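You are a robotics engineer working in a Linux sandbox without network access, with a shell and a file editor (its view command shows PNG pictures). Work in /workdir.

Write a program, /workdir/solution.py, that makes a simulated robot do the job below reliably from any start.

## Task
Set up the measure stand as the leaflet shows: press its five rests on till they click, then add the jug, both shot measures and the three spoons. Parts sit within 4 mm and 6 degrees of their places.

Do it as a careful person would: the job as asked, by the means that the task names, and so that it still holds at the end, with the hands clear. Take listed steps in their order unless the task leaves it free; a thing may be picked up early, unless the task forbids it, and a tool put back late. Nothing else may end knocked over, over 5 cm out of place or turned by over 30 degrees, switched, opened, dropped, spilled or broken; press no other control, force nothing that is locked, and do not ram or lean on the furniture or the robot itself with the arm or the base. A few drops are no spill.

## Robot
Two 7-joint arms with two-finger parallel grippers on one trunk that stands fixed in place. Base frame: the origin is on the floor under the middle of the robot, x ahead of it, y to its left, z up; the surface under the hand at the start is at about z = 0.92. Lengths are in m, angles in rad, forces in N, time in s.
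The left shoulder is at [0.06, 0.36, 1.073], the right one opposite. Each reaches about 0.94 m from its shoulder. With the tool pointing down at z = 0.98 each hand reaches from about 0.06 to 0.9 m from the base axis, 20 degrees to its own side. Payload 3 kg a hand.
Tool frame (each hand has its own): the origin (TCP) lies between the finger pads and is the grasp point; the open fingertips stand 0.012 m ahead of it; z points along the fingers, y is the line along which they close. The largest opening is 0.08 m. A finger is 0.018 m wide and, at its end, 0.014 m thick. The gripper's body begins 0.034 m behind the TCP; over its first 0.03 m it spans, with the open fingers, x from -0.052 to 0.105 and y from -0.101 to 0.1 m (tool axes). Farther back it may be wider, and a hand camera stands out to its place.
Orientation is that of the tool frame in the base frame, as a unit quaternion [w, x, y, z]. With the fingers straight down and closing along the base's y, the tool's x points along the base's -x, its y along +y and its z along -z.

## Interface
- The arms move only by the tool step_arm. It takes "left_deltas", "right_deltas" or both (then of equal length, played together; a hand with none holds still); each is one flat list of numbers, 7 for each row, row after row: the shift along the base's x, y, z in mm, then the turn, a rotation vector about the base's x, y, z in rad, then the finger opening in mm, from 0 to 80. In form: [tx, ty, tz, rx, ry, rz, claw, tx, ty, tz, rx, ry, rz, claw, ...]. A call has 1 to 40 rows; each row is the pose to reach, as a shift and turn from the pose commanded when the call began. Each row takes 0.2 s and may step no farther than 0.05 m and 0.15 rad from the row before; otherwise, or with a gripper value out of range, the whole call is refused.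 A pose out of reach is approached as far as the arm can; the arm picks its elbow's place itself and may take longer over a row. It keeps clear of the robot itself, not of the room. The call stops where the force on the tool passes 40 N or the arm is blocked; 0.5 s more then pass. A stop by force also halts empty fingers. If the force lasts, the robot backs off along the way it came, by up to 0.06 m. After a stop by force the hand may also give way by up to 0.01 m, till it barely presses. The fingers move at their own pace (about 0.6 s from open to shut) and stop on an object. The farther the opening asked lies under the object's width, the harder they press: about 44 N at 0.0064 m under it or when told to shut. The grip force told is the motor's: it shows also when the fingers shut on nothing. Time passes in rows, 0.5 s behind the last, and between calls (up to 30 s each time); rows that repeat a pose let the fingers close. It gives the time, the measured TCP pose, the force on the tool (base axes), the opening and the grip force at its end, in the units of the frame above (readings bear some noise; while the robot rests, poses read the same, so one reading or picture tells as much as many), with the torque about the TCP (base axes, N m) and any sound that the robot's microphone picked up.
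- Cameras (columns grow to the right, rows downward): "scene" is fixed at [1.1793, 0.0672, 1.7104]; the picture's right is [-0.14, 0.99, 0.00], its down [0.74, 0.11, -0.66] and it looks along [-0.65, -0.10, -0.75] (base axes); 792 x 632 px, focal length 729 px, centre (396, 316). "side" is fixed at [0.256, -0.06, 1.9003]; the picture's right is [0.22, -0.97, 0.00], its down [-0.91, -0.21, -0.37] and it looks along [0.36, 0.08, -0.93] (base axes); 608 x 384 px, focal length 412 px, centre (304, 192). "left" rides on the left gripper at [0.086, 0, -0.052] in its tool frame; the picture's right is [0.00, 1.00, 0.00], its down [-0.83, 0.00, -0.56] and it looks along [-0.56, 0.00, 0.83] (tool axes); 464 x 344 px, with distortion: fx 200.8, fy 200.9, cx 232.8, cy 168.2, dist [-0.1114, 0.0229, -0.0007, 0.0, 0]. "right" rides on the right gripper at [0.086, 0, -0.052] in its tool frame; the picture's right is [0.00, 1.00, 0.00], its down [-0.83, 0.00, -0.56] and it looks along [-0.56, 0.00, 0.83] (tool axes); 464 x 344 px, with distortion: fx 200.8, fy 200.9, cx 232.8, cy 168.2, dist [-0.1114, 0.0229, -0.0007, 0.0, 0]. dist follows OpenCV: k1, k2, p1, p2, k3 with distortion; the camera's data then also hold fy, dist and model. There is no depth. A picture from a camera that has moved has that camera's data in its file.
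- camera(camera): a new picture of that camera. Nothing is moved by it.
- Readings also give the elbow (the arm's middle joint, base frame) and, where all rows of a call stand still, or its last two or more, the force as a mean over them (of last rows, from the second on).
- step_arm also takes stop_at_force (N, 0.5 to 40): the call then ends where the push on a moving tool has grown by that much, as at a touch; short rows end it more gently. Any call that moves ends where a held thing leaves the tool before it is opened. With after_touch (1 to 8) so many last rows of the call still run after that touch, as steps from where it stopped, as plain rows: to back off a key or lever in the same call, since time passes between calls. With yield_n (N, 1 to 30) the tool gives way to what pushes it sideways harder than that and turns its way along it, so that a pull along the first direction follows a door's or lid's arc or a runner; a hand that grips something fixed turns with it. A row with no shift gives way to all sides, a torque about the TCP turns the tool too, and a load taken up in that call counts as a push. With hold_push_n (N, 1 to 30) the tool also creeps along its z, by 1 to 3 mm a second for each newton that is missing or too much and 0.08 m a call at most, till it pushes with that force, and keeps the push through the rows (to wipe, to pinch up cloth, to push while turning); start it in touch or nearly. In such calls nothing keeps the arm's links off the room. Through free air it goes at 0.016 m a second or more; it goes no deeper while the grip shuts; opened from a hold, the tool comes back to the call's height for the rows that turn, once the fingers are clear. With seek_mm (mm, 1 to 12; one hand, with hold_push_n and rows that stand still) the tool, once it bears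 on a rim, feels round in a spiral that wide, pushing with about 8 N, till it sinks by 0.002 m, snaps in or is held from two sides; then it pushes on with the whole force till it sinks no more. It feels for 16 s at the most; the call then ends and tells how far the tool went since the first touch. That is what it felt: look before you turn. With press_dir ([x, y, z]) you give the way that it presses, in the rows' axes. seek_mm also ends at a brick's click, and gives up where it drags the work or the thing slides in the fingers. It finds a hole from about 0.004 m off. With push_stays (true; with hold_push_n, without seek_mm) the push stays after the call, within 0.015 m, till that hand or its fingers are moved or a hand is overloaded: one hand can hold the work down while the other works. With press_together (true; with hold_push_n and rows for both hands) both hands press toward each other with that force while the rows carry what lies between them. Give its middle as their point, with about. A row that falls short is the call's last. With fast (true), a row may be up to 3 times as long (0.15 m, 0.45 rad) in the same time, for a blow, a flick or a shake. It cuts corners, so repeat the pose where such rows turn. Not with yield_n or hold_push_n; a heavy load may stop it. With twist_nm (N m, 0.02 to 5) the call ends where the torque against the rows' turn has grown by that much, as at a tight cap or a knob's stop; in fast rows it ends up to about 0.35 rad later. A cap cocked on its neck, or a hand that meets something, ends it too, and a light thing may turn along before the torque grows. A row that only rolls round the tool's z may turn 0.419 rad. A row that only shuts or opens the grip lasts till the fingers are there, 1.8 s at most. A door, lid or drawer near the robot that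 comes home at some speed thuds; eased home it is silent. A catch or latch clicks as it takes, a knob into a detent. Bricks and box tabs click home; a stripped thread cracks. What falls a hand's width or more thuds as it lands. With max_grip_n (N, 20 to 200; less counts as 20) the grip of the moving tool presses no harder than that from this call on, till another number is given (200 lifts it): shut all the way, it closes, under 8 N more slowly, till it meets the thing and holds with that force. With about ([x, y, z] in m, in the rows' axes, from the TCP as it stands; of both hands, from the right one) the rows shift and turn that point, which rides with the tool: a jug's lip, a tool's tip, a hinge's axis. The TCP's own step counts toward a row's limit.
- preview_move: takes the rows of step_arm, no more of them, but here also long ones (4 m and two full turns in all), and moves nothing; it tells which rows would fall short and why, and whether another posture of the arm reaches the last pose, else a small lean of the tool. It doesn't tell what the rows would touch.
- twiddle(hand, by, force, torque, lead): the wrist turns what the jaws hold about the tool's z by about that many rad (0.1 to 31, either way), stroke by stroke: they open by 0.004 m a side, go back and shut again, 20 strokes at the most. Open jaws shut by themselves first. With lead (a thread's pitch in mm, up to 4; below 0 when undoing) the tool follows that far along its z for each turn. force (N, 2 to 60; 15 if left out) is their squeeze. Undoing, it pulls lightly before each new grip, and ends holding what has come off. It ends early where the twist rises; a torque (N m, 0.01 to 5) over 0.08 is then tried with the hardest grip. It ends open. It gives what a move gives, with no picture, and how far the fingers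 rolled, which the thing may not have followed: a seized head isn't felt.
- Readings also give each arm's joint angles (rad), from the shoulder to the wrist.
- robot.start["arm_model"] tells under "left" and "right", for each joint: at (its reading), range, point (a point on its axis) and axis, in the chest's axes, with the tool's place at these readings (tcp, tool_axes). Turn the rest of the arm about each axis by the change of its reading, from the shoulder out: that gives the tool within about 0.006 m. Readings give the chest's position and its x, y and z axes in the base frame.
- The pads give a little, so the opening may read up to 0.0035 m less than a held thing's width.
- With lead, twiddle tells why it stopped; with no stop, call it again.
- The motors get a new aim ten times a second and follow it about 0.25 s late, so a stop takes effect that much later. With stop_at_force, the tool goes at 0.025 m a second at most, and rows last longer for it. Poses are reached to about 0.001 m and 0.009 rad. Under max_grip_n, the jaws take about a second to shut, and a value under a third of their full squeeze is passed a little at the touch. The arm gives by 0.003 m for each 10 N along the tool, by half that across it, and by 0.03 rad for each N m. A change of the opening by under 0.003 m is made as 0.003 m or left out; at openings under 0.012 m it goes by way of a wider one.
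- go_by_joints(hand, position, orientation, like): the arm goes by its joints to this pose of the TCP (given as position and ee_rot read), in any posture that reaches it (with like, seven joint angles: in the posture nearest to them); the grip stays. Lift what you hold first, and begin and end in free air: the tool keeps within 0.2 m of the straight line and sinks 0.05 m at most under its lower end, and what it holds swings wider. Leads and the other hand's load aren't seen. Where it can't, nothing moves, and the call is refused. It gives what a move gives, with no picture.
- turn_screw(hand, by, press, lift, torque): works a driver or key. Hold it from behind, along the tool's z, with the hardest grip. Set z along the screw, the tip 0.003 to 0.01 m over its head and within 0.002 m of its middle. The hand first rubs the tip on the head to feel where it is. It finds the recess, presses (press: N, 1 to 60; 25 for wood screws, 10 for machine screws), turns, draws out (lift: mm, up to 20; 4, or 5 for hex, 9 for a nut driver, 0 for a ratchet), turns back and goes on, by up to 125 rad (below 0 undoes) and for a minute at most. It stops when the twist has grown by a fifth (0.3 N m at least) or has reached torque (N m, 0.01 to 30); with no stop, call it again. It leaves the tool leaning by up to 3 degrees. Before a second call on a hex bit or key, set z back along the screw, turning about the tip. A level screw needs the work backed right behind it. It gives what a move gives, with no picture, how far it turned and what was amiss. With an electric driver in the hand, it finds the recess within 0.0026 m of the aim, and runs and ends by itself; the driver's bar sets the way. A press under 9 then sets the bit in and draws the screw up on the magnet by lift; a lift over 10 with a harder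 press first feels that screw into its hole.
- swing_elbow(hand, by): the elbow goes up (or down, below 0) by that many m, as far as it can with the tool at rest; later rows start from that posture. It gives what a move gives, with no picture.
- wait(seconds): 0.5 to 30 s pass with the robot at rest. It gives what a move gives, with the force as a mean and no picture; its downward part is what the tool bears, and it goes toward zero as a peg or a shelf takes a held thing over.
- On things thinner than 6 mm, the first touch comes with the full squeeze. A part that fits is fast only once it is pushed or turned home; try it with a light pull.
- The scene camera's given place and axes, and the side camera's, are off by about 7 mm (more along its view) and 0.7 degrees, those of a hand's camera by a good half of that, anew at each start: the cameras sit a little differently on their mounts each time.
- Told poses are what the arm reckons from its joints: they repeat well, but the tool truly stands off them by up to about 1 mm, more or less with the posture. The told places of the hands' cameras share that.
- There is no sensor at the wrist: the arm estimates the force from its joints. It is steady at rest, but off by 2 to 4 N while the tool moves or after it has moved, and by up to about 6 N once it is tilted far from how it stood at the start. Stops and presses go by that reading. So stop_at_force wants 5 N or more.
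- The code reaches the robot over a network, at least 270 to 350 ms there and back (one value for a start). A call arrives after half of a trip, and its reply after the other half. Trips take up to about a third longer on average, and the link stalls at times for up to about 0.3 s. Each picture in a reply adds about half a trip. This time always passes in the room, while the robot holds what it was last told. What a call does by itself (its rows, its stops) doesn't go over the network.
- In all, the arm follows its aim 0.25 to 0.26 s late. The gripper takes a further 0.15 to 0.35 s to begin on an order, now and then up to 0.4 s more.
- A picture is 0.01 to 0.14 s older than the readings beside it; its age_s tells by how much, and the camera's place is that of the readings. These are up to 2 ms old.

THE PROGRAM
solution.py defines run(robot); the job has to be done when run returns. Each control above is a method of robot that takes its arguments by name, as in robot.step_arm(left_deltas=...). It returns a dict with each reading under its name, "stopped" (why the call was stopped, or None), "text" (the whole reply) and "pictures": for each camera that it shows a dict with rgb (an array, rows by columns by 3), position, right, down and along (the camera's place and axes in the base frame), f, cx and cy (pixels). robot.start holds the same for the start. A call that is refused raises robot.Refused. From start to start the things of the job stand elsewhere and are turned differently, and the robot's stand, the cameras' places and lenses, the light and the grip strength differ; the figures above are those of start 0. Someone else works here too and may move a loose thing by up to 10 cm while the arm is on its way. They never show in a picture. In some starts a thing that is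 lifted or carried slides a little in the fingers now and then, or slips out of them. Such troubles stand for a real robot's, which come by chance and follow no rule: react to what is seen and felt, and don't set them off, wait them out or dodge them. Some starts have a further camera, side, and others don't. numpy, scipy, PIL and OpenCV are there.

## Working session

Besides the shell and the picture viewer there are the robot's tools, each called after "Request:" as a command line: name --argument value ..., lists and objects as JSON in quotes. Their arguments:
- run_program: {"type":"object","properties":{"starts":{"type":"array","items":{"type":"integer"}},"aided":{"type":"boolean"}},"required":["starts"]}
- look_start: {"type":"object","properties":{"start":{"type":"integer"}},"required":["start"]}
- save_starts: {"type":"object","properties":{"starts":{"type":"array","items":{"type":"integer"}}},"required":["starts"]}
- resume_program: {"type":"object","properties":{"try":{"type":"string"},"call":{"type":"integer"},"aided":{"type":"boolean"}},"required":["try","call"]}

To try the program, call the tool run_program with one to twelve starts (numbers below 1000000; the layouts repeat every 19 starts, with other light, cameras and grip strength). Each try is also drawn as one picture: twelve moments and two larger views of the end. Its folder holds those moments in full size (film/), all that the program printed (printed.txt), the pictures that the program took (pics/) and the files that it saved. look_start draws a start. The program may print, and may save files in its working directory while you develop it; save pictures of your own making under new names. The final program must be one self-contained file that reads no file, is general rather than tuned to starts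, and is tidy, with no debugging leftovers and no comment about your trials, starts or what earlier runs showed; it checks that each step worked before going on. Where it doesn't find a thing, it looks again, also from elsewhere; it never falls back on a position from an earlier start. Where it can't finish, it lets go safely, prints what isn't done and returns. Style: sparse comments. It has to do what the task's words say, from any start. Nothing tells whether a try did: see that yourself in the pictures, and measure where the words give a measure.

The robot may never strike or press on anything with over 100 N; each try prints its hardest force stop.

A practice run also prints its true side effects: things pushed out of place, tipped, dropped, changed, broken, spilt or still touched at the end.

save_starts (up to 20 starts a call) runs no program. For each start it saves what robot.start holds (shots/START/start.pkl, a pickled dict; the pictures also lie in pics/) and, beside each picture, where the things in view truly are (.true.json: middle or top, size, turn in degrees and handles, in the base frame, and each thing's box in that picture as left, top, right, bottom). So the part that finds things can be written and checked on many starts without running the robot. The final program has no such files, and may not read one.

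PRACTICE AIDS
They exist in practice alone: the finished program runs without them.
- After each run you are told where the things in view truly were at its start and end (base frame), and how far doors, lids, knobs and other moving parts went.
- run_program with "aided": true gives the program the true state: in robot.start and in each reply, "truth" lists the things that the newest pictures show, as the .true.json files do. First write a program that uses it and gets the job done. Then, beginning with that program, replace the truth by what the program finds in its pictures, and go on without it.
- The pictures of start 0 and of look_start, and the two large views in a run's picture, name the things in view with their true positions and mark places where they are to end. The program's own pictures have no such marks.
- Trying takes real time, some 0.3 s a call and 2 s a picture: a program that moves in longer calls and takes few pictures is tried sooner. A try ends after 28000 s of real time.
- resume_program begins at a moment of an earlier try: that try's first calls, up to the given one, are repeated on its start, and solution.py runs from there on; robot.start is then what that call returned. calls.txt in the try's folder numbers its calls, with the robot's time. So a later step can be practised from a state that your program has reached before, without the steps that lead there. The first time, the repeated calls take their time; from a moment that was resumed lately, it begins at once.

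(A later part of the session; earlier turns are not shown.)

```bash
cd /workdir; cat src/g_parts.py
```

```text
# ---------------------------------------------------------------- parts

@dataclasses.dataclass
class Mark:
    """A circle that shows within a window, more clearly than least, only while a part's upper (or lower) end is up."""
    ring: np.ndarray
    window: np.ndarray
    least: float
    upper: bool

    def tells_upright(self, pose, views):
        """The pose is that of the part if it were upright."""
        found = count = 0
        for view in views:
            contour = Contour(Shape([self.ring]), pose, view, 1.5)
            contour.keep(pick(view.cover([apply(pose, self.window)]), contour.uv))
            if len(contour.uv) > 3:
                gap, strength = contour.search(view, 2)
                found, count = found + (strength * np.exp(-(gap / 2) ** 2)).sum(), count + len(gap)
        return (found / (count + 10) > self.least) == self.upper


class Part:
    """One thing to put on the stand.

    symmetry is how many yaws look alike (0 for round things). lies are the turns in which it usually
    rests, the right one first, and odd_lies those that a fall may add; sides masks the directions that
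    are up in the wrong lies. It settles when let go with a lean of up to basins (degrees: the right way
    up, on a side). Its core, as a rule its first solid, is round or nearly so about the axis.
    """

    def __init__(self, name, shape, place, symmetry, grips, lies, odd_lies, sides, basins,
                 clicks=False, axis=Z, mark=None, core=None):
        self.name, self.shape, self.symmetry, self.grips = name, shape, symmetry, grips
        self.clicks, self.mark = clicks, mark
        self.place, self.sides, self.basins, self.axis = shift(np.array(place) * MM), sides, np.array(basins) * DEG, axis
        self.lies, self.odd_lies = ([self.laid(lie, shape.pivot) for lie in group] for group in (lies, odd_lies))
        self.core = core or (Shape(shape.solids[:1], shape.wires, shape.colour) if axis is Z else shape)
        self.skin = np.vstack([skin(solid, 0.005) for solid in shape.bulk])
        self.least = 0.42 if shape.colour == "glitter" else 0.5
        self.distinctness = 2 * shape.radius + 0.2 * bool(shape.colour)
        self.pose = self.last_pose = None
        self.done, self.fell, self.tamped, self.seen_by = False, False, False, []
        self.steps = self.searches = self.slides = self.asides = self.checked = 0

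    def possible_lies(self):
        return self.lies + self.odd_lies * self.fell

    def laid(self, orientation, point, shape=None):
        """The part so turned, with this point over the origin and its lowest point at height 0."""
        point, corners = apply(orientation, point), apply(orientation, (shape or self.shape).corners)
        return shift(-point[0], -point[1], -corners[:, 2].min()) @ orientation

    def spins(self, symmetry=1):
        period = 2 * np.pi / symmetry
        return np.linspace(0, period, int(period * self.shape.radius / 0.005) + 1, endpoint=False)

    def yaws(self, lie):
        if abs(lie[2, 2]) < 0.9999:
            return self.spins()
        return self.spins(self.symmetry) if self.symmetry else [0.0]

    def middle(self, pose=None):
        return apply(self.pose if pose is None else pose, self.shape.middle)

    def solids(self, pose=None):
        return [apply(self.pose if pose is None else pose, solid) for solid in self.shape.bulk]

    def likenesses(self):
        return [turn(Z * yaw) for yaw in np.linspace(0, 2 * np.pi, self.symmetry or 24, endpoint=False)]

    def astray(self, pose, stand):
        """How far a pose is from the part's place: (distance, angle). Heights are seen less well and count half."""
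        places = [stand @ self.place @ likeness for likeness in self.likenesses()]
        place = min(places, key=lambda other: distance(other, pose)[1])
        angle = distance(place, pose)[1] if self.symmetry else tilt_of(inv(place) @ pose)
        return np.linalg.norm((self.middle(pose) - self.middle(place)) * [1, 1, 0.5]), angle

    def in_place(self, pose, stand, allowance=1.0):
        gone, turned = self.astray(pose, stand)
        return gone < 2.8 * MM * allowance and turned < 4.5 * DEG * allowance and not self.may_be_rolled(pose)

    def may_be_rolled(self, pose):
        """A rod's roll hardly shows, and it rights itself only on the table."""
        return self.axis is Y and self.fell and pose[2, 3] > TABLE + 0.016

    def load(self, hold, width):
        """The held part and the fingers, as points in the tool frame."""
        return np.vstack([apply(inv(hold), self.skin), finger_points(width)])

    def clear_of_palm(self, holds):
        x, y, z = np.moveaxis((self.skin[::4] - holds[:, None, :3, 3]) @ holds[:, :3, :3] / MM, -1, 0)
        return (z > np.select([np.abs(x) < 36, (x > -56) & (np.abs(y) < 22)], [-32, -43], -95)).all(1)

    def refine(self, pose, views):
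        """The (agreement, pose) that fitting leads to."""
        loose = self.clicks or self.fell
        free = 15 if loose else 0.12 / self.shape.radius
        pose = fit(self.shape, pose, views, spread((free, free, 10), (5, 5, 4 if loose else 2)),
                   (7, 5, 4, 3, 2, 1.5, 1.5), self.shape.colour if self.shape.colour == "dark" else None)
        return agreement(self.shape, pose, views), pose

    def shows_in(self, view, share):
        uv = view.project(apply(self.pose, self.skin[::7]))
        return np.linalg.norm(view.pose[:3, 3] - self.middle()) < 0.25 and pick(view.clear, uv).mean() > share

    def seems_gone(self, view):
        pose = fit(self.shape, self.pose, [view], spread((0.3, 0.3, 3), (3, 3, 0.3)), (6, 4, 3, 2, 1.5))
        there = agreement(self.shape, pose, [view]) > 0.25 and np.linalg.norm(self.middle(pose) - self.middle()) < 5 * MM
        return self.shows_in(view, 0.45) and not there

    def slid(self, view):
        """The held part's pose if it has slid down in the fingers or swung between them, else None."""
        def settled(pose):
            pose = fit(self.shape, pose, [view], spread(2, 1.2), (5, 4, 3, 2, 1.5),
                       self.shape.colour if self.shape.colour == "dark" else None)
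            return agreement(self.shape, pose, [view]), pose

        closing, pivot = view.tool[:3, 1], apply(view.tool, Z * 0.006)
        down = unit(np.cross(closing, np.cross(closing, Z)))
        slides = np.array([down * a + np.cross(closing, down) * b for a in range(-2, 5, 2) for b in range(-4, 5, 2)]) * MM
        step = min(0.004 / self.shape.radius, 0.12)
        poses = [turn(closing * angle, pivot) @ shift(down * depth) @ self.pose
                 for depth in (0, 0.007, 0.014, 0.021) for angle in np.arange(-12, 13) * step]
        unmoved = settled(self.pose)
        moved = max((settled(pose) for _, pose in sweep(self.shape, poses, [view], slides)[:5]), key=first)
        gone, turned = np.linalg.norm(self.middle(moved[1]) - self.middle()), distance(moved[1], self.pose)[1]
        if moved[0] > max(unmoved[0] + 0.12, 0.38) and (gone > 5.5 * MM or turned > 12 * DEG):
            return moved[1]
        return None

    def polish(self, found, views):
        """Tries other leans and heights than those found."""
        lean = min(0.009 / self.shape.radius, 0.3)
        for _ in range(3):
            middle = self.middle(found[1])
            changes = [turn(axis * angle, middle) for axis in found[1][:3, :3].T for angle in (lean, -lean)]
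            changes += [shift(Z * 0.004), shift(-Z * 0.003), np.eye(4)]
            other = max((self.refine(change @ found[1], views) for change in changes), key=first)
            gain, found = other[0] - found[0], max(found, other, key=first)
            if gain < 0.02:
                break
        return found

    def around(self, spot, views, ground, radius, close=False):
        """The best (agreement, pose) near a spot, in any lie and yaw."""
        levels, starts = ground.levels(spot, 0.024, 0.022), []
        slides = disc(radius, max(2 * MM, radius / 8), levels - levels[0])
        for lie in self.possible_lies():
            poses = [shift(*spot[:2], TABLE + levels[0]) @ turn(Z * yaw) @ lie for yaw in self.yaws(lie)]
            starts += sweep(self.shape, poses, views, slides)[:1 + 2 * close]
        best = max(starts, key=first)[0]
        found = max((self.refine(pose, views) for score, pose in starts if score >= min(0.6 * best, best)), key=first)
        if self.clicks and (close or 0.3 < found[0] < 0.7):
            found = self.polish(found, views)
        return found if ground.height(self.middle(found[1])) < 0.028 else (0, found[1])

    def tumbled(self, guess, views, space, radius):
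        """The best (agreement, pose) near a guess, for a part that may lie on other things any way up."""
        core, along = self.core, guess[:3, :3] @ self.axis
        ways = directions(min(0.01 / core.radius, 0.4))
        if self.shape.colour == "dark":
            ways = ways[ways[:, 2] > 0]
        if self.axis is not Z:
            ways = ways[(np.abs(ways[:, 2]) < 0.028 / core.radius) & (ways @ along > np.cos(0.06 / core.radius))]
        turns = [self.laid(swing(along, way) @ guess, core.middle, core) for way in ways]
        starts = []
        for tile in apply(guess, core.middle) + disc(radius, 0.021):
            levels = space.levels(tile, core.radius, 0.05)
            poses = [shift(*tile[:2], TABLE + levels[0]) @ pose for pose in turns]
            starts += sweep(core, poses, views, disc(0.012, 0.003, levels - levels[0]))[:2]
        found = []
        for _, pose in sorted(starts, key=first, reverse=True)[:14]:
            pose = fit(core, pose, views, spread(15, 4), (6, 4, 3, 2))
            if self.symmetry:
                spins = {2: self.spins(), 1: np.array([0, 0.5, -0.5]), 0: np.arange(12) * np.pi / 6}[self.axis.argmax()]
                spun = [pose @ turn(self.axis * angle, core.middle) for angle in spins]
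                pose = sweep(self.shape, spun, views, disc(0.002, 0.002, (-0.002, 0, 0.002)))[0][1]
            found.append(self.refine(pose, views))
        return max((self.polish(one, views) for one in sorted(found, key=first)[-3:]), key=first)

    def locate(self, views, ground, space):
        """The best (agreement, pose) close to where the part is thought to be."""
        found = self.refine(self.pose, views)
        if found[0] < 0.75 or self.clicks:
            found = max(found, self.around(apply(self.pose, self.shape.pivot), views, ground, 0.012, True), key=first)
        if found[0] < 0.7 and self.fell:
            found = max(found, self.tumbled(found[1], views, space, 0), key=first)
        if self.fell and self.odd_lies:
            found = self.right_way_round(found, views, ground, space)
        return found[0] + 0.12 * self.is_faint(found[1]), found[1]

    def is_faint(self, pose):
        """The dome of a spoon that lies face down mirrors the bare table and shows little outline."""
        on_table = abs(apply(pose, self.shape.corners)[:, 2].min() - TABLE) < 5 * MM
        return bool(self.mark and self.symmetry) and pose[2, 2] < -0.98 and on_table

    def right_way_round(self, found, views, ground, space):
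        """Decides between a pose and its upturned twin, whose outline is much the same."""
        def plausibility(one):
            points = apply(one[1], self.core.corners)
            return one[0] - 0.2 * ramp(space.room(points, 1), 0.004, 0.012) - 0.2 * ramp(-ground.room(points, 0), 0.004, 0.012)

        twins = [found, self.refine(found[1] @ turn(Y * np.pi, self.shape.pivot if self.symmetry else self.shape.middle), views)]
        if self.mark and abs(found[1][2, 2]) > 0.8:
            over, upright = sorted(twins, key=lambda one: one[1][2, 2])
            return upright if self.mark.tells_upright(upright[1], views) else over
        return max(twins, key=plausibility if self.symmetry else lambda one: one[1][:3, 2] @ self.pose[:3, 2])

    def sightings(self, views, ground):
        """Where in the views the part may be, as (agreement, pose)."""
        if self.clicks:
            score = cv2.GaussianBlur(colour_map(views, self.shape.colour, TABLE + 0.02), (0, 0), 2.5)
            seeds, radius = peaks(score * (ground.heights < 0.028), 0.028, 0.4, 8), 0.022
        else:
            score = np.max([outline_map(self.shape, lie, views) for lie in self.possible_lies()], 0)
            if self.shape.colour == "glitter":
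                score *= cv2.GaussianBlur(colour_map(views, "glitter", TABLE + 0.01), (0, 0), 3)
            seeds, radius = peaks(score * ground.open, 0.02, 0.06, 6), 0.006
        return [self.around(seed, nearest_views(views, seed), ground, radius) for seed in seeds]


def nearest_views(views, point, count=3):
    """The views that show this point best."""
    def cost(view):
        near = point + np.vstack([circle(20, 0, n=6), circle(20, 30, n=6)])
        return np.linalg.norm(view.pose[:3, 3] - point) + 1 - pick(view.clear, view.project(near)).mean()

    return sorted(views, key=cost)[:count]


class Grips:
    """A family of tool poses in a part's frame, with their costs (sizes in mm and degrees).

    Each seat is a point, the way in and the line of closing; the pads' deepest corner goes past
    the point by the bite. Only exact grips hold a part well enough to put it in its place. The
    fingers come from straight above, to the grip itself or to one that is shifted by the lead.
    """

    def __init__(self, seats, width, opening, bites, pitches, rolls=(0,), cost=0.0, exact=True, lead=(0, 0, 0)):
        self.width, self.opening, self.exact, self.lead = width * MM, opening * MM, exact, np.array(lead) * MM
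        frames = []
        for point, way_in, closing in seats:
            frames.append(shift(np.array(point) * MM))
            frames[-1][:3, :3] = np.c_[np.cross(closing, way_in), closing, way_in]
        holds, costs = [], []
        for (rank, bite), pitch, roll, flip in itertools.product(enumerate(bites), pitches, rolls, (0, np.pi)):
            tip = 12 * np.cos(pitch * DEG) + 9 * abs(np.sin(pitch * DEG))
            holds.append(turn(X * roll * DEG) @ shift(Z * (bite - tip) * MM) @ turn(Y * pitch * DEG) @ turn(Z * flip))
            costs.append(cost + 0.8 * rank + abs(roll) / 10 + abs(pitch) / 60)
        self.poses = (np.array(frames)[:, None] @ np.array(holds)).reshape(-1, 4, 4)
        self.costs = np.tile(costs, len(frames))


def both_ways(*angles):
    return sorted({sign * angle for angle in angles for sign in (1, -1)}, key=abs)


def round_grips(up, diameter, height, bites):
    """Grips from the upper end of a round part; up is the vertical in the part's frame."""
    lines = [turn(Z * (np.arctan2(up[1], up[0]) + a * DEG))[:3, 1] for a in np.arange(0, 180, 7.5)]
    seats = [((0, 0, height), -Z, line) if up[2] > 0 else ((0, 0, 0), Z, line) for line in lines]
    return [Grips(seats[::2], diameter, diameter + spare, bites, both_ways(0, 12, 24), cost=cost, exact=up[2] > 0)
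            for spare, cost in ((13, 0), (7, 1))] + [
        Grips(seats, diameter, diameter + 11, (min(bites[0], 15),), both_ways(30, 35, 42), exact=False),
        Grips(seats[::2], diameter, diameter + 11, (11, 8), both_ways(0, 20), both_ways(14, 24), 3, False)]


def loose_grips(up, points, closing, width, bites, rolls=(0,), cost=0):
    """Grips from above along this line of closing, for a part that lies any way up."""
    seats = [(point, unit(np.cross(closing, np.cross(closing, up))), closing) for point in points]
    return [Grips(seats, width, width + spare, bites, both_ways(0, 10, 20, 26, 31, 36), rolls, cost + tight, False)
            for spare, tight in ((12, 0), (6, 1))]


def lying_grips(up, diameter, heights):
    """Across a round part that lies on its side."""
    across = turn(Z * np.arctan2(up[1], up[0]))[:3, 1]
    return loose_grips(up, [(0, 0, height) for height in heights], across, diameter, (6.3, 5, 3.7))


def fork_grips(up):
    return [Grips([((0, 0, 37.9), -Z, Y)], 5.8, 18, (11,), both_ways(0, 10, 20))] + lying_grips(up, 16.9, (15, 22, 8))


def cup_grips(diameter, height, bites):
    """A short cup that lies on its side may also be taken by its two ends."""
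    def grips(up):
        found = round_grips(up, diameter, height, bites) + lying_grips(up, diameter, (height / 2, height - 7))
        if abs(up[2]) < 0.5 and height < 60:
            found += loose_grips(up, [(0, 0, height / 2)], Z, height, (6.3, 3.7), cost=3)
        return found

    return grips


def handle_rest_grips(up):
    side, along = Y * np.sign(up[1] + 1e-9), (0, 9, -9, 18, -18, 30, -30)
    flat = [(7 * side + (x, 0, 17), -side, Z) for x in along[:5]]
    boss = [(away * side + (0, 0, 33.9), -Z, -np.cross(side, Z)) for away in (9.7, 11.5)]
    return [Grips([((0, 0, 33.9), -Z, Y)], 14, 26, (17, 14), both_ways(0, 10, 20)),
            Grips(flat, 33.9, 46, (12, 8, 5), both_ways(0, 12, 24), exact=False),
            Grips(flat, 33.9, 41, (12, 8, 5), both_ways(0, 12, 24), both_ways(0, 11), cost=1, exact=False),
            Grips(boss, 28, 33, (5.2,), (62, 67, 72), exact=False),
            *loose_grips(up, [(x, 0, 15) for x in along], Y, 14, (0, -5), both_ways(0, 15))]


def spoon_grips(radius, depth):
    """The handle by its edges; a spoon that lies face down or on edge, by the dome of its bowl."""
    def grips(up):
        handle = [(0, radius + along, depth - 0.7) for along in (12.5, 17, 22, 32, 42, 52, 62)]
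        dome = [((0, 0, depth - 2.2), Z, turn(Z * a * DEG)[:3, 1]) for a in (0, 25, -25, 60, -60, 90)]
        found = [Grips([(point, -Z, X) for point in handle[:3]], 14.6, 23, (8, 6.3, 4.6),
                       both_ways(0, 6, 12), both_ways(0, 8, 14, 17, 20))]
        found += loose_grips(up, handle, X, 14.6, (8, 5), both_ways(0, 15))
        if abs(up[0]) > 0.4:
            top = unit(up * (X + Z))
            found.append(Grips([(point, -top, np.cross(Y, top)) for point in handle], 1.4, 24, (4, 1), both_ways(0, 15), exact=False))
        if up[2] < 0.5:
            found += [Grips(dome, 2 * radius, 2 * radius + spare, (0, -1.5), both_ways(0, 15, 28, 35, 50, 70, 90),
                            cost=cost, exact=False) for spare, cost in ((11, 0), (6, 1))]
        return found

    return grips


def bar_spoon_grips(up):
    """The shaft; to roll it over, the disc at its end."""
    top = unit(up * (X + Z))
    found = [Grips([((0, along, 0), -Z, X)], 3.6, 18, (7, 5), both_ways(0, 8), both_ways(0, 12), abs(along) / 20)
             for along in (5, -20, 30)]
    found += [Grips([((0, along, 0), -top, np.cross(Y, top))], 3.6, 18, (7, 4.5), (0,), both_ways(0, 15), abs(along) / 15, False)
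              for along in (5, -20, 30, -45, 60)]
    return found + [Grips([((0, 135.8, 0) + top * 12.8, -top, Y)], 2, 14, (8.5,), both_ways(15, 28, 35), cost=2, exact=False)]


def jug_grips(up):
    """Pinches of the wall's fourteen flats, clear of the handle and the spout; a lying jug also by its handle."""
    wall = [turn(Z * flat * np.pi / 7) @ shift(47.2, 0, 108) @ turn(Y * 6.5 * DEG) for flat in (-2, -1, 0, 1, 2, 5, 6, 7, 8, 9)]
    seats = [(w[:3, 3], -w[:3, 2], w[:3, 0]) for w in wall]
    found = [Grips(seats[1:-1], 2.5, 20, (24,), both_ways(0, 12), lead=Z * 26)]
    if up[2] < 0.95:
        found.append(Grips(seats, 2.5, 30, (24, 20), both_ways(0, 14, 22, 28), exact=False, lead=Z * 32))
    if up[2] < 0.5:
        found += loose_grips(up, [(0, 74, 99), (0, 70, 27.4)], Z, 11.8, (8, 5), cost=2)
    return found


def make_parts():
    """The parts in the leaflet's order."""
    upright, side, over = np.eye(4), turn(X * np.pi / 2), turn(Y * np.pi)
    toppled = [turn(X * 83.1 * DEG) @ turn(Z * roll * DEG) for roll in (115, -115)]

    def fork(peg):
        lies = [upright] + [side @ turn(Z * roll * DEG) for roll in (0, 45, 90, 135)]
        return Part("fork rest", fork_shape(), (*peg, STAND_TOP), 2, fork_grips, lies, [], X + Y, (4, 15), True)

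    def cup(name, peg, radius, height, bites):
        return Part(name, cup_shape(radius, height), (*peg, STAND_TOP), 0, cup_grips(2 * radius, height, bites),
                    [upright, turn(X * 22 * DEG), side], [over], X + Y, (35, 10), True,
                    mark=Mark(circle(3.3, height), circle(radius - 2.2, height), 0.17, False))

    def spoon(name, peg, radius, depth, length, height, dip):
        shape = spoon_shape(radius, depth, length)
        dome = shape.pivot + (shape.pivot - shape.solids[0]) * (1 - 2 / radius)
        return Part(name, shape, (*peg, height), 1, spoon_grips(radius, depth), [turn(-X * dip * DEG)], [over], Z, (88, 0),
                    mark=Mark(circle(radius - 0.3, depth), dome, 0.44, True))

    def measure(name, height, bites, basins, floor, upper):
        return Part(name, measure_shape(height), (*RINGS[name][:2], STAND_TOP), 0, cup_grips(36.7, height, bites),
                    [upright], [side], X + Y, basins, mark=Mark(circle(17.6, floor), circle(16.1, height), 0.17, upper))

    return [
        fork(PEGS[0]),
        fork(PEGS[1]),
        Part("handle rest", handle_rest_shape(), (14, -75, STAND_TOP), 2, handle_rest_grips,
             [upright, side], [over], Y, (4, 55), True, X),
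        cup("small cup", PEGS[5], 16.4, 21, (16, 12, 9)),
        cup("large cup", PEGS[4], 21.4, 18, (13.5, 10.5, 8)),
        spoon("tablespoon", PEGS[4], 19.9, 21, 89.8, 23.3, 12.4),
        spoon("teaspoon", PEGS[5], 13.9, 14, 83.8, 30.2, 9.1),
        Part("bar spoon", bar_spoon_shape(), (-52, -1, 40.1), 1, bar_spoon_grips,
             [turn(X * 1.4 * DEG)], [], X + Z, (88, 0), axis=Y),
        measure("single measure", 26.3, (15, 12), (30, 20), 1, True),
        measure("double measure", 76.3, (26, 18), (8, 45), 51.8, False),
        Part("jug", jug_shape(), (*RINGS["jug"][:2], STAND_TOP), 1, jug_grips, [upright], toppled, X + Y + Z, (10, 0),
             core=Shape([circle(51, 108)], [loop(circle(48.6, 108), Z, -1)], "dark", [circle(38, 0)])),
    ]
```

```bash
cd /workdir; cat src/h_plan.py src/i_bench.py
```

```text
# ---------------------------------------------------------------- planning

@dataclasses.dataclass
class Plan:
    """A hold is the tool's pose in the part's frame. The part is let go at the goal and settles at
    the outcome; with no goal it is only shoved there. The lead is a shift of the tool in its own frame."""
    cost: float
    part: Part
    arm: Arm
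    hold: np.ndarray
    width: float
    opening: float
    goal: np.ndarray
    outcome: np.ndarray
    final: bool = False
    lead: tuple = (0, 0, 0)


def cheapest(plans):
    return sorted(plans, key=lambda plan: plan.cost)


class Planner:
    """Finds ways to bring a part nearer to its place, among the things in a space.

    arms are (arm, penalty) pairs; nothing is put down near the points to avoid.
    """

    def __init__(self, space, stand, arms, avoid=()):
        self.space, self.stand, self.arms, self.avoid = space, stand, arms, avoid

    def hindrance(self, arm, poses, gaps, steepest):
        """What speaks against each of these tool poses; infinite where it cannot be taken."""
        lean, twist = tilt_of(poses @ DOWN), np.abs(arm.twist(poses))
        cost = 2 * lean + twist / 4 + 4 * np.maximum(twist - 2.2, 0) + 12 * np.maximum(arm.stretch(poses) - 0.88, 0)
        cost += 15 * np.maximum(0.42 - arm.elbow_room(poses), 0)
        cost[~arm.reaches(poses) | (lean > steepest * DEG) | (twist > 2.7) | (arm.elbow_room(poses) < 0.34)] = np.inf
        cost[self.space.room(arm.wrist(poses)[:, None], 25) < 0.075] = np.inf
        failures = sum((np.linalg.norm((poses - bad)[:, :3, 3], axis=1) < 0.012)
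                       & (np.linalg.norm((poses - bad)[:, :3, :3], axis=(1, 2)) < 0.3) for bad in arm.shunned)
        cost += np.where(failures < 3, 1.5 * failures, np.inf)
        fingers = np.vstack([finger_points(gap) for gap in gaps])
        for points, steps in ((fingers, ((2, 1.6, 1), (1, 1.4, 2), (0, 1.2, 3), (0, 0, np.inf))),
                              (BODY, ((4, 5, 1), (2, 3, np.inf)))):
            doubtful = np.flatnonzero(np.isfinite(cost))
            for margin, room, penalty in steps:
                if len(doubtful):
                    doubtful = doubtful[self.space.room_at(poses[doubtful], points, margin) < room * MM]
                    cost[doubtful] += penalty
        return cost

    def holds(self, part, pose, families):
        """Those of these grips that can be taken, as plans without a goal, best first."""
        found = []
        for grips, (arm, penalty) in itertools.product(families, self.arms):
            costs = np.max([self.hindrance(arm, pose @ shift(lead) @ grips.poses, (grips.width, grips.opening), 60)
                            for lead in {(0, 0, 0), tuple(grips.lead)}], 0) + grips.costs + penalty
            free = np.flatnonzero(costs < np.inf)
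            found += [Plan(costs[i], part, arm, grips.poses[i], grips.width, grips.opening, None, pose,
                           lead=grips.lead @ grips.poses[i][:3, :3]) for i in free[part.clear_of_palm(grips.poses[free])]]
        return cheapest(found)

    def picks(self, part, pose, exact=False):
        return self.holds(part, pose, [grips for grips in part.grips(pose[2, :3]) if grips.exact or not exact])

    def tamps(self, part, pose):
        """Ways to bring the fingertips just over a rest's top."""
        top = (0, 0, part.shape.corners[:, 2].max() / MM)
        return self.holds(part, pose, [Grips([(top, -Z, X)], 14, 14, (-5,), (0,))])

    def best_goals(self, picks, goals_for, steepest, final):
        """The best plan for each of the best few outcomes; on the table, one for each spot and sixth of a turn."""
        found, wanted = {}, 1 if final else 5
        for plan in picks[:600]:
            if len(found) >= wanted and plan.cost > cheapest(found.values())[wanted - 1].cost:
                break
            for goals, outcomes, extra in goals_for(plan.hold):
                costs = plan.cost + extra + self.hindrance(plan.arm, goals @ plan.hold, (plan.width, plan.opening), steepest)
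                for i in np.flatnonzero(costs < np.inf):
                    kind = 0 if final else i // 4
                    if kind not in found or costs[i] < found[kind].cost:
                        found[kind] = dataclasses.replace(plan, cost=costs[i], goal=goals[i], outcome=outcomes[i], final=final)
        return cheapest(found.values())

    def finals(self, part, pose):
        """Transfers straight to the part's place."""
        goals = self.stand @ part.place @ np.array(part.likenesses())

        def goals_for(hold):
            yield goals, goals, np.abs(yaw_of(goals @ hold @ DOWN)) / 2

        picks = [] if part.may_be_rolled(pose) else self.picks(part, pose, True)
        return self.best_goals(picks, goals_for, 22 if part.clicks else 35, True)

    def free_spots(self, part, pose):
        """Roomy spots on the table near the part, which both hands reach if possible."""
        free = cv2.distanceTransform((self.space.heights == 0).astype(np.uint8), cv2.DIST_L2, 5) * CELL
        spots = apply(self.stand, [(x, y, 0) for x in np.arange(-0.36, -0.1, 0.02) for y in np.arange(-0.3, 0.45, 0.02)])
        room = np.minimum(free[cell(spots)], apply(inv(self.stand), spots)[:, 0] - FRONT_EDGE) - min(part.shape.radius, 0.1)
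        cost = np.linalg.norm(spots - part.middle(pose), axis=1) * 6 + np.maximum(0.09 - room, 0) * 60
        for arm, _ in self.arms:
            reach = np.linalg.norm((spots - arm.shoulder)[:, :2], axis=1)
            cost += np.maximum(reach - 0.68, 0) * 20 + np.maximum(0.4 - reach, 0) * 30
        for point in self.avoid:
            cost += np.maximum(0.2 - np.linalg.norm(spots - point, axis=1), 0) * 60
        cost[room < 0.02] = np.inf
        chosen = []
        for i in np.argsort(cost):
            if cost[i] < np.inf and len(chosen) < 4 and all(np.linalg.norm(spots[i] - s) > 0.07 for s in chosen):
                chosen.append(spots[i])
        return chosen

    def to_table(self, part, pose, picks, up, basin):
        """Transfers to a free spot, where the part settles with this direction of it up."""
        spots = self.free_spots(part, pose)
        if not spots:
            return []
        level = swing(pose[:3, :3] @ up, Z) @ pose
        leans = np.unique(np.minimum(np.array([0, 0.5, 0.85, 1]) * basin, np.arccos(np.clip(up @ pose[2, :3], -1, 1))))
        yaws = wrap(np.arange(24) * np.pi / 12)
        places = np.array([shift(spot) @ turn(Z * yaw) for spot in spots for yaw in yaws])
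        extra = np.array([rank + abs(yaw) / 3 for rank in range(len(spots)) for yaw in yaws])
        outcomes = places @ part.laid(level, part.shape.middle)

        def goals_for(hold):
            axis = unit(np.cross((level @ hold)[:3, 2], -Z))
            options = []
            for lean in leans:
                rest = part.laid(turn(axis * lean) @ level, part.shape.middle)
                tool, tilt = rest @ hold, tilt_of(rest @ hold @ DOWN)
                drop = max(0.004 - apply(tool, BODY)[:, 2].min(), 0)
                if tilt < 74 * DEG and drop < 0.001 + 0.025 * (lean > 1):
                    options.append((2 * tilt + 5 * lean ** 2 + 100 * drop, lean, drop, shift(Z * drop) @ rest))
            for _, lean, drop, rest in sorted(options, key=first)[:2]:
                yield places @ rest, outcomes, extra + 5 * lean ** 2 + 100 * drop

        return self.best_goals(picks, goals_for, 75, False)

    def stand_ups(self, part, pose, picks=None):
        return self.to_table(part, pose, picks or self.picks(part, pose), part.lies[0][2, :3], part.basins[0])

    def lay_downs(self, part, pose, picks=None):
        """Transfers to a free spot that leave a part which is not upright on its nearest side."""
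        if pose[2, 2] > 0.8:
            return []
        ups = [pose[2, :3] * part.sides]
        if np.linalg.norm(ups[0]) < 0.3:
            ups = [way * part.sides for way in (X, -X, Y, -Y, -Z) if way @ part.sides]
        picks = picks or self.picks(part, pose)
        return cheapest(plan for up in ups for plan in self.to_table(part, pose, picks, unit(up), part.basins[1]))

    def moves(self, part, pose, picks=None):
        """Transfers to a free spot, however the part comes to lie there."""
        picks = picks or self.picks(part, pose)
        return (self.stand_ups(part, pose, picks) or self.lay_downs(part, pose, picks)
                or self.to_table(part, pose, picks, pose[2, :3], 0))

    def shoves(self, part, pose, rough=False):
        """Pushes with one finger that bring the part clear of what it lies against; rough ones merely stir it."""
        found, points, middle = [], apply(pose, part.skin), part.middle(pose)
        points[:, 2] += max(TABLE - points[:, 2].min(), 0)
        for angle in np.arange(24) * np.pi / 12:
            way, side = turn(Z * angle)[:3, :2].T
            along, outcome = (points - middle) @ way, shift(way * 0.02) @ pose
            opening = np.ptp(along) + 0.008
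            if opening > 0.08:
                continue
            caught = [np.mean(self.space.room((points + way * d)[:, None], 0) < -0.003) for d in (0, 0.006, 0.015, 0.025)]
            if rough:
                prospect = 10 * max(caught) + np.random.uniform(0, 2)
            else:
                prospect = next((plan.cost for plan in self.picks(part, outcome)), np.inf) if max(caught) <= caught[0] else np.inf
            for (arm, penalty), aside, flip in itertools.product(self.arms * bool(prospect < np.inf), (0, 0.006, -0.006), (1, -1)):
                centre = middle + way * (along.min() + along.max()) / 2 + side * aside
                path = np.array([tool_pose(centre + way * d, angle + flip * np.pi / 2) for d in np.arange(5) * 0.006])
                room = min(self.space.room_at(path[:1] if rough else path, finger_points(opening), 1).min() - 0.002,
                           self.space.room_at(path, BODY, 3).min() - 0.004)
                start = shift(-Z * room) @ path[0]
                overlap = points[:, 2].max() - (start[2, 3] - 0.012)
                if overlap > 0.004 and arm.reaches(start) and abs(arm.twist(start)) < 2.5:
                    cost = penalty + abs(arm.twist(start)) / 4 + 50 * abs(aside) + 60 * opening - 200 * min(overlap, 0.01)
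                    found.append(Plan(prospect + cost, part, arm, inv(pose) @ start, opening, opening, None, outcome))
        return cheapest(found)

    def stirs(self, part, pose):
        return self.shoves(part, pose, True)

    def advances(self, part, pose):
        """The most direct step that is known to lead on, if there is one."""
        for plan in self.finals(part, pose):
            return [plan]
        for step, onward in ((self.stand_ups, self.finals), (self.lay_downs, self.stand_ups)):
            for plan in step(part, pose)[:14]:
                if onward(part, plan.outcome):
                    return [plan]
        return []


# ---------------------------------------------------------------- looking

CLOSE_SIGHTS = np.array([(0.04, 0.045, 0.075), (0.04, -0.045, 0.075), (-0.03, 0, 0.075)])
STAND_SIGHTS = [tool_pose((-0.07, 0, 0.15), yaw) for yaw in (-1.3, 0, 1.3)] + [
    tool_pose((-0.03, 0.07, 0.11), 0, -0.35), tool_pose((-0.03, -0.05, 0.12), 0, 0, -0.3)]


class Bench:
    """What is known of the counter, and the moves and looks that keep it up to date."""

    def __init__(self, robot):
        self.rig = Rig(robot)
        self.arms = list(self.rig.arms.values())
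        self.parts = make_parts()
        self.anchor = self.stand = self.board = None
        self.stand_lost, self.moves = False, 0

    def known(self, *without):
        return [part for part in self.parts if part not in without and part.pose is not None]

    def furniture(self, stand=STAND_BULK, board=BOARD.bulk):
        placed = ((self.stand, stand), (self.board, board))
        return [apply(pose, solid) for pose, solids in placed if pose is not None for solid in solids]

    def solids(self, *without):
        return [solid for part in self.known(*without) for solid in part.solids()]

    def ground(self):
        return Space(self.anchor, self.furniture(STAND_BULK[:1], BOARD.solids))

    def space(self, *without):
        return Space(self.anchor, self.furniture() + self.solids(*without))

    def headroom(self):
        """The space for looking round: a part that has gone missing may stand anywhere."""
        tops = [part.shape.corners[:, 2].max() / MM for part in self.parts if part.last_pose is not None or part.searches]
        ghosts = [apply(self.anchor, box((-900, 900), (-900, 900), (STAND_TOP + top,))) for top in tops]
        return Space(self.anchor, self.furniture() + self.solids() + ghosts)

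    def travel(self, arm, goal, space, opening=0.08, load=None):
        way = space.route(arm, arm.pose, goal, load)
        stopped = distance(arm.pose, way[0])[0] > 2 * MM and arm.move(way[0], speed=0.025)["stopped"]
        if not stopped:
            arm.opening = opening
            stopped = arm.move(*way[1:], way[-1], goal)["stopped"]
        gone, turned = distance(arm.pose, goal)
        if stopped or gone > 0.01 or turned > 0.1:
            raise Trouble(stopped or f"the {arm.hand} arm fell short")

    def park(self, arm):
        if distance(arm.pose, arm.parking)[0] < 0.03:
            return
        if self.anchor is None:
            arm.move(arm.parking)
        else:
            self.travel(arm, arm.parking, self.headroom())

    def get_ready(self, arm, limit=1.4):
        """Parks the other arm; unwinds this one if its upper arm has rolled over."""
        self.park(next(other for other in self.arms if other is not arm))
        if abs(arm.reading("joint angles")[2]) > limit:
            self.park(arm)
            arm.unwind()

    def views_from(self, arm, poses):
        self.get_ready(arm)
        space, views = self.headroom(), []
        for pose in poses:
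            try:
                self.travel(arm, space.above(pose), space)
            except Trouble as trouble:
                print(f"On the way to a viewpoint: {trouble}")
            views.append(self.rig.look(arm.hand))
        return views

    def vantage(self, arm, point, sights, lean=0.0):
        """Tool poses at these offsets from a point, leant as far as the arm's reach asks; or None."""
        space, bearing = self.headroom(), np.arctan2(*(point - arm.shoulder)[1::-1])
        for yaw, pitch in ((0, lean), (0, 0), (bearing, -0.2), (bearing, -0.4), (bearing, -0.6), (bearing, 0.3)):
            poses = [space.above(shift(point) @ turn(Z * yaw) @ turn(Y * pitch) @ shift(sight) @ DOWN) for sight in sights]
            if arm.reaches(np.array(poses)).all():
                return poses
        return None

    def close_views(self, arm, point, scale):
        poses = self.vantage(arm, point, CLOSE_SIGHTS * scale + np.array([-0.086, 0, 0.052]) * (scale - 1))
        return self.views_from(arm, poses) if poses else []

    def unhidden(self, views, part):
        """The views less what taller parts in front of this one cover."""
        top = apply(part.pose, part.shape.corners)[:, 2].max()
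        taller = [solid for solid in self.solids(part) if solid[:, 2].max() > top + 0.012]

        def nearer(eye):
            return [s for s in taller if np.linalg.norm(s.mean(0) - eye) < np.linalg.norm(part.middle() - eye)]

        views = [view.without(nearer(view.pose[:3, 3])) for view in views]
        return self.unexplained(views, part) if part.fell else views

    def unexplained(self, views, part):
        """The views less the edges of the stand and of the other parts."""
        outlines = [(STAND, self.stand), *((other.shape, other.pose) for other in self.known(part))]
        return [view.without([], outlines, None if part.shape.colour == "brass" else "brass") for view in views]

    def nearest_arm(self, point):
        return min(self.arms, key=lambda arm: np.linalg.norm(point - arm.shoulder + Y * 0.05))

    def stand_views(self, arm):
        poses = [self.stand @ shift(Y * 0.03 * arm.side) @ sight for sight in STAND_SIGHTS]
        for pose in poses:
            while arm.stretch(pose) > 0.93:
                pose[:2, 3] += 0.01 * unit(arm.shoulder - pose[:3, 3])[:2]
        return self.views_from(arm, poses)

    def find_stand(self, arm, calibrate=False):
        self.get_ready(arm)
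        for x, y in ((0.55, 0.08 * arm.side), (0.55, -0.1 * arm.side), (0.45, 0), (0.6, 0.2 * arm.side)):
            overview, settled = tool_pose([x, y, 1.18], 0, 0.1), self.anchor is not None
            if settled:
                views = self.views_from(arm, [overview])
            else:
                arm.move(overview)
                views = [self.rig.look(arm.hand)]
            rough = find_slab(STAND, "walnut", views)
            if rough is None:
                continue
            self.move_stand(rough)
            self.anchor = self.anchor if settled else rough
            views += self.stand_views(arm)
            score, stand = fit_stand([view.without(self.solids()) for view in views], calibrate)
            if score > (0.6 if calibrate else 0.4):
                self.move_stand(stand)
                self.anchor, self.stand_lost = self.anchor if settled else stand, False
                return
            if calibrate:
                self.rig.mounts[arm.hand] = np.eye(4)
            self.anchor = self.anchor if settled else None
        raise Trouble("the stand is not to be seen")

    def move_stand(self, stand):
        for part in self.parts:
            if part.done:
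                part.pose = stand @ inv(self.stand) @ part.pose
        self.stand = stand

    def follow_stand(self, views):
        """Refits the stand, which slides easily; tells whether it is still there."""
        views = [view.without(self.solids()) for view in views]
        stand = fit(STAND, self.stand, views, spread((0.15, 0.15, 0.7), (2, 2, 0.7)), (7, 5, 3, 2, 1.5, 1.5), "dark")
        self.stand_lost = agreement(STAND, stand, views) < 0.35
        if not self.stand_lost:
            self.move_stand(stand)
        return not self.stand_lost

    def follow_board(self, views):
        if self.board is not None:
            outline, views = Shape(BOARD.solids, colour="beech"), [view.without(self.solids()) for view in views]
            board = fit(outline, self.board, views, spread((0.05, 0.05, 1), (2, 2, 0.2)), (6, 4, 3), "beech")
            if agreement(outline, board, views) > 0.35:
                self.board = board

    def survey(self, spots):
        """Views of these spots from high up."""
        views = []
        for arm in sorted(self.arms, key=lambda arm: -distance(arm.pose, arm.parking)[0]):
            poses = [self.vantage(arm, spot, [(0.02, 0, 0.19)], 0.15) for spot in spots if self.nearest_arm(spot) is arm]
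            poses, tour = [pose[0] for pose in poses if pose], [arm.pose]
            while poses:
                tour.append(poses.pop(int(np.argmin([distance(tour[-1], pose)[0] for pose in poses]))))
            if tour[1:]:
                views += self.views_from(arm, tour[1:])
        return views

    def overlaps(self, part, pose):
        """Whether a part at this pose would lie in something else."""
        return np.mean(self.space(part).room(apply(pose, part.skin)[:, None], 0) < -4 * MM) > 0.35

    def search(self, views, sure):
        """Gives missing parts the poses that fit the views best; those under sure get a close look."""
        ground, sightings = self.ground(), {}
        missing = [part for part in self.parts if part.pose is None and views]
        for part in missing:
            if part.name not in sightings:
                sightings[part.name] = part.sightings(self.unexplained(views, part) if part.fell else views, ground)
        ranked = [(score + part.distinctness, score, part, pose) for part in missing for score, pose in sightings[part.name]]
        for _, score, part, pose in sorted(ranked, key=first, reverse=True):
            if part.pose is None and score > 0.25 and not self.overlaps(part, pose):
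                part.pose = pose
                if score < sure:
                    self.examine(part, self.nearest_arm(part.middle()), candidate=True)

    def spots(self, rows, start=-0.29):
        return [apply(self.anchor, [x, y, 0]) for x in rows for y in np.arange(start, 0.64, 0.14)]

    def take_stock(self):
        views = self.survey(self.spots((-0.19, 0.03)))
        self.board = find_slab(BOARD, "beech", views)
        self.search(views, 0.45)

    def rummage(self, part, spot):
        """Looks for a fallen part any way up, also on top of other things."""
        arm = self.nearest_arm(spot)
        views = self.unexplained(self.close_views(arm, spot + Z * 0.02, 1.3), part)
        if views:
            guess = shift(spot - part.middle(part.last_pose)) @ part.last_pose
            score, pose = part.tumbled(guess, views, self.space(), 0.05)
            if score > 0.3:
                part.pose = pose
                self.examine(part, arm, candidate=True)

    def find_missing(self, part):
        """Looks round where the part was last, then over the whole counter."""
        if part.last_pose is not None:
            spot = np.array([*part.middle(part.last_pose)[:2], TABLE])
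            part.fell |= self.on_stand(spot) or part.searches > 0
            spot[:2] += np.random.uniform(-0.03, 0.03, 2) * min(part.searches, 1)
            self.search(self.survey(list(spot + circle(65, 0, n=4))), 1)
            if part.pose is None and part.fell:
                self.rummage(part, spot)
        if part.pose is None:
            views = self.survey(self.spots((-0.33, -0.17, 0), np.random.uniform(-0.5, -0.36)))
            if self.follow_stand(views):
                self.search(views, 1)
        part.searches += part.pose is None

    def lose(self, part):
        part.last_pose, part.pose, part.seen_by, part.done = part.pose, None, [], False

    def on_stand(self, point):
        return bool(np.abs(apply(inv(self.stand), point)[:2] / (0.1, 0.2)).max() < 1)

    def examine(self, part, arm, candidate=False):
        """Looks at a part from close by; it counts as missing if it is not there."""
        scale = np.clip(part.shape.radius / 0.045, 1, 1.6) if part.shape.radius > 0.06 else 1.1
        views = self.close_views(arm, part.middle(), scale)
        if views and self.on_stand(part.middle()):
            self.follow_stand(views)
        ground = self.ground()
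        score, pose = part.locate(self.unhidden(views, part), ground, self.space(part)) if views else (0, None)
        if score >= part.least and (part.clicks or ground.open[cell(part.middle(pose))]):
            part.pose, part.seen_by, part.checked = pose, [*part.seen_by, arm], self.moves
            part.last_pose, part.searches = None, 0
            if part.clicks:
                self.follow_board(views)
            if not candidate:
                self.follow_neighbours(part, views)
        elif candidate:
            part.pose = None
        else:
            self.lose(part)

    def follow_neighbours(self, part, views):
        for other in self.known(part):
            if other.done and other.clicks:
                continue
            showing = [view for view in self.unhidden(views, other) if other.shows_in(view, 0.7)]
            if len(showing) > 1 and other.done:
                self.recheck(other, showing, 0.2, 2.2)
            elif len(showing) > 1:
                score, pose = other.refine(other.pose, showing)
                if score > other.least and not other.seen_by:
                    other.pose = pose
                elif score < 0.15:
                    self.lose(other)

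    def recheck(self, part, views, least, allowance):
        """Takes a placed part up again if it no longer seems to be in its place."""
        if part.checked < self.moves:
            score, pose = part.refine(part.pose, views)
            if score < least or not part.in_place(pose, self.stand, allowance):
                part.done, part.seen_by = False, []
```

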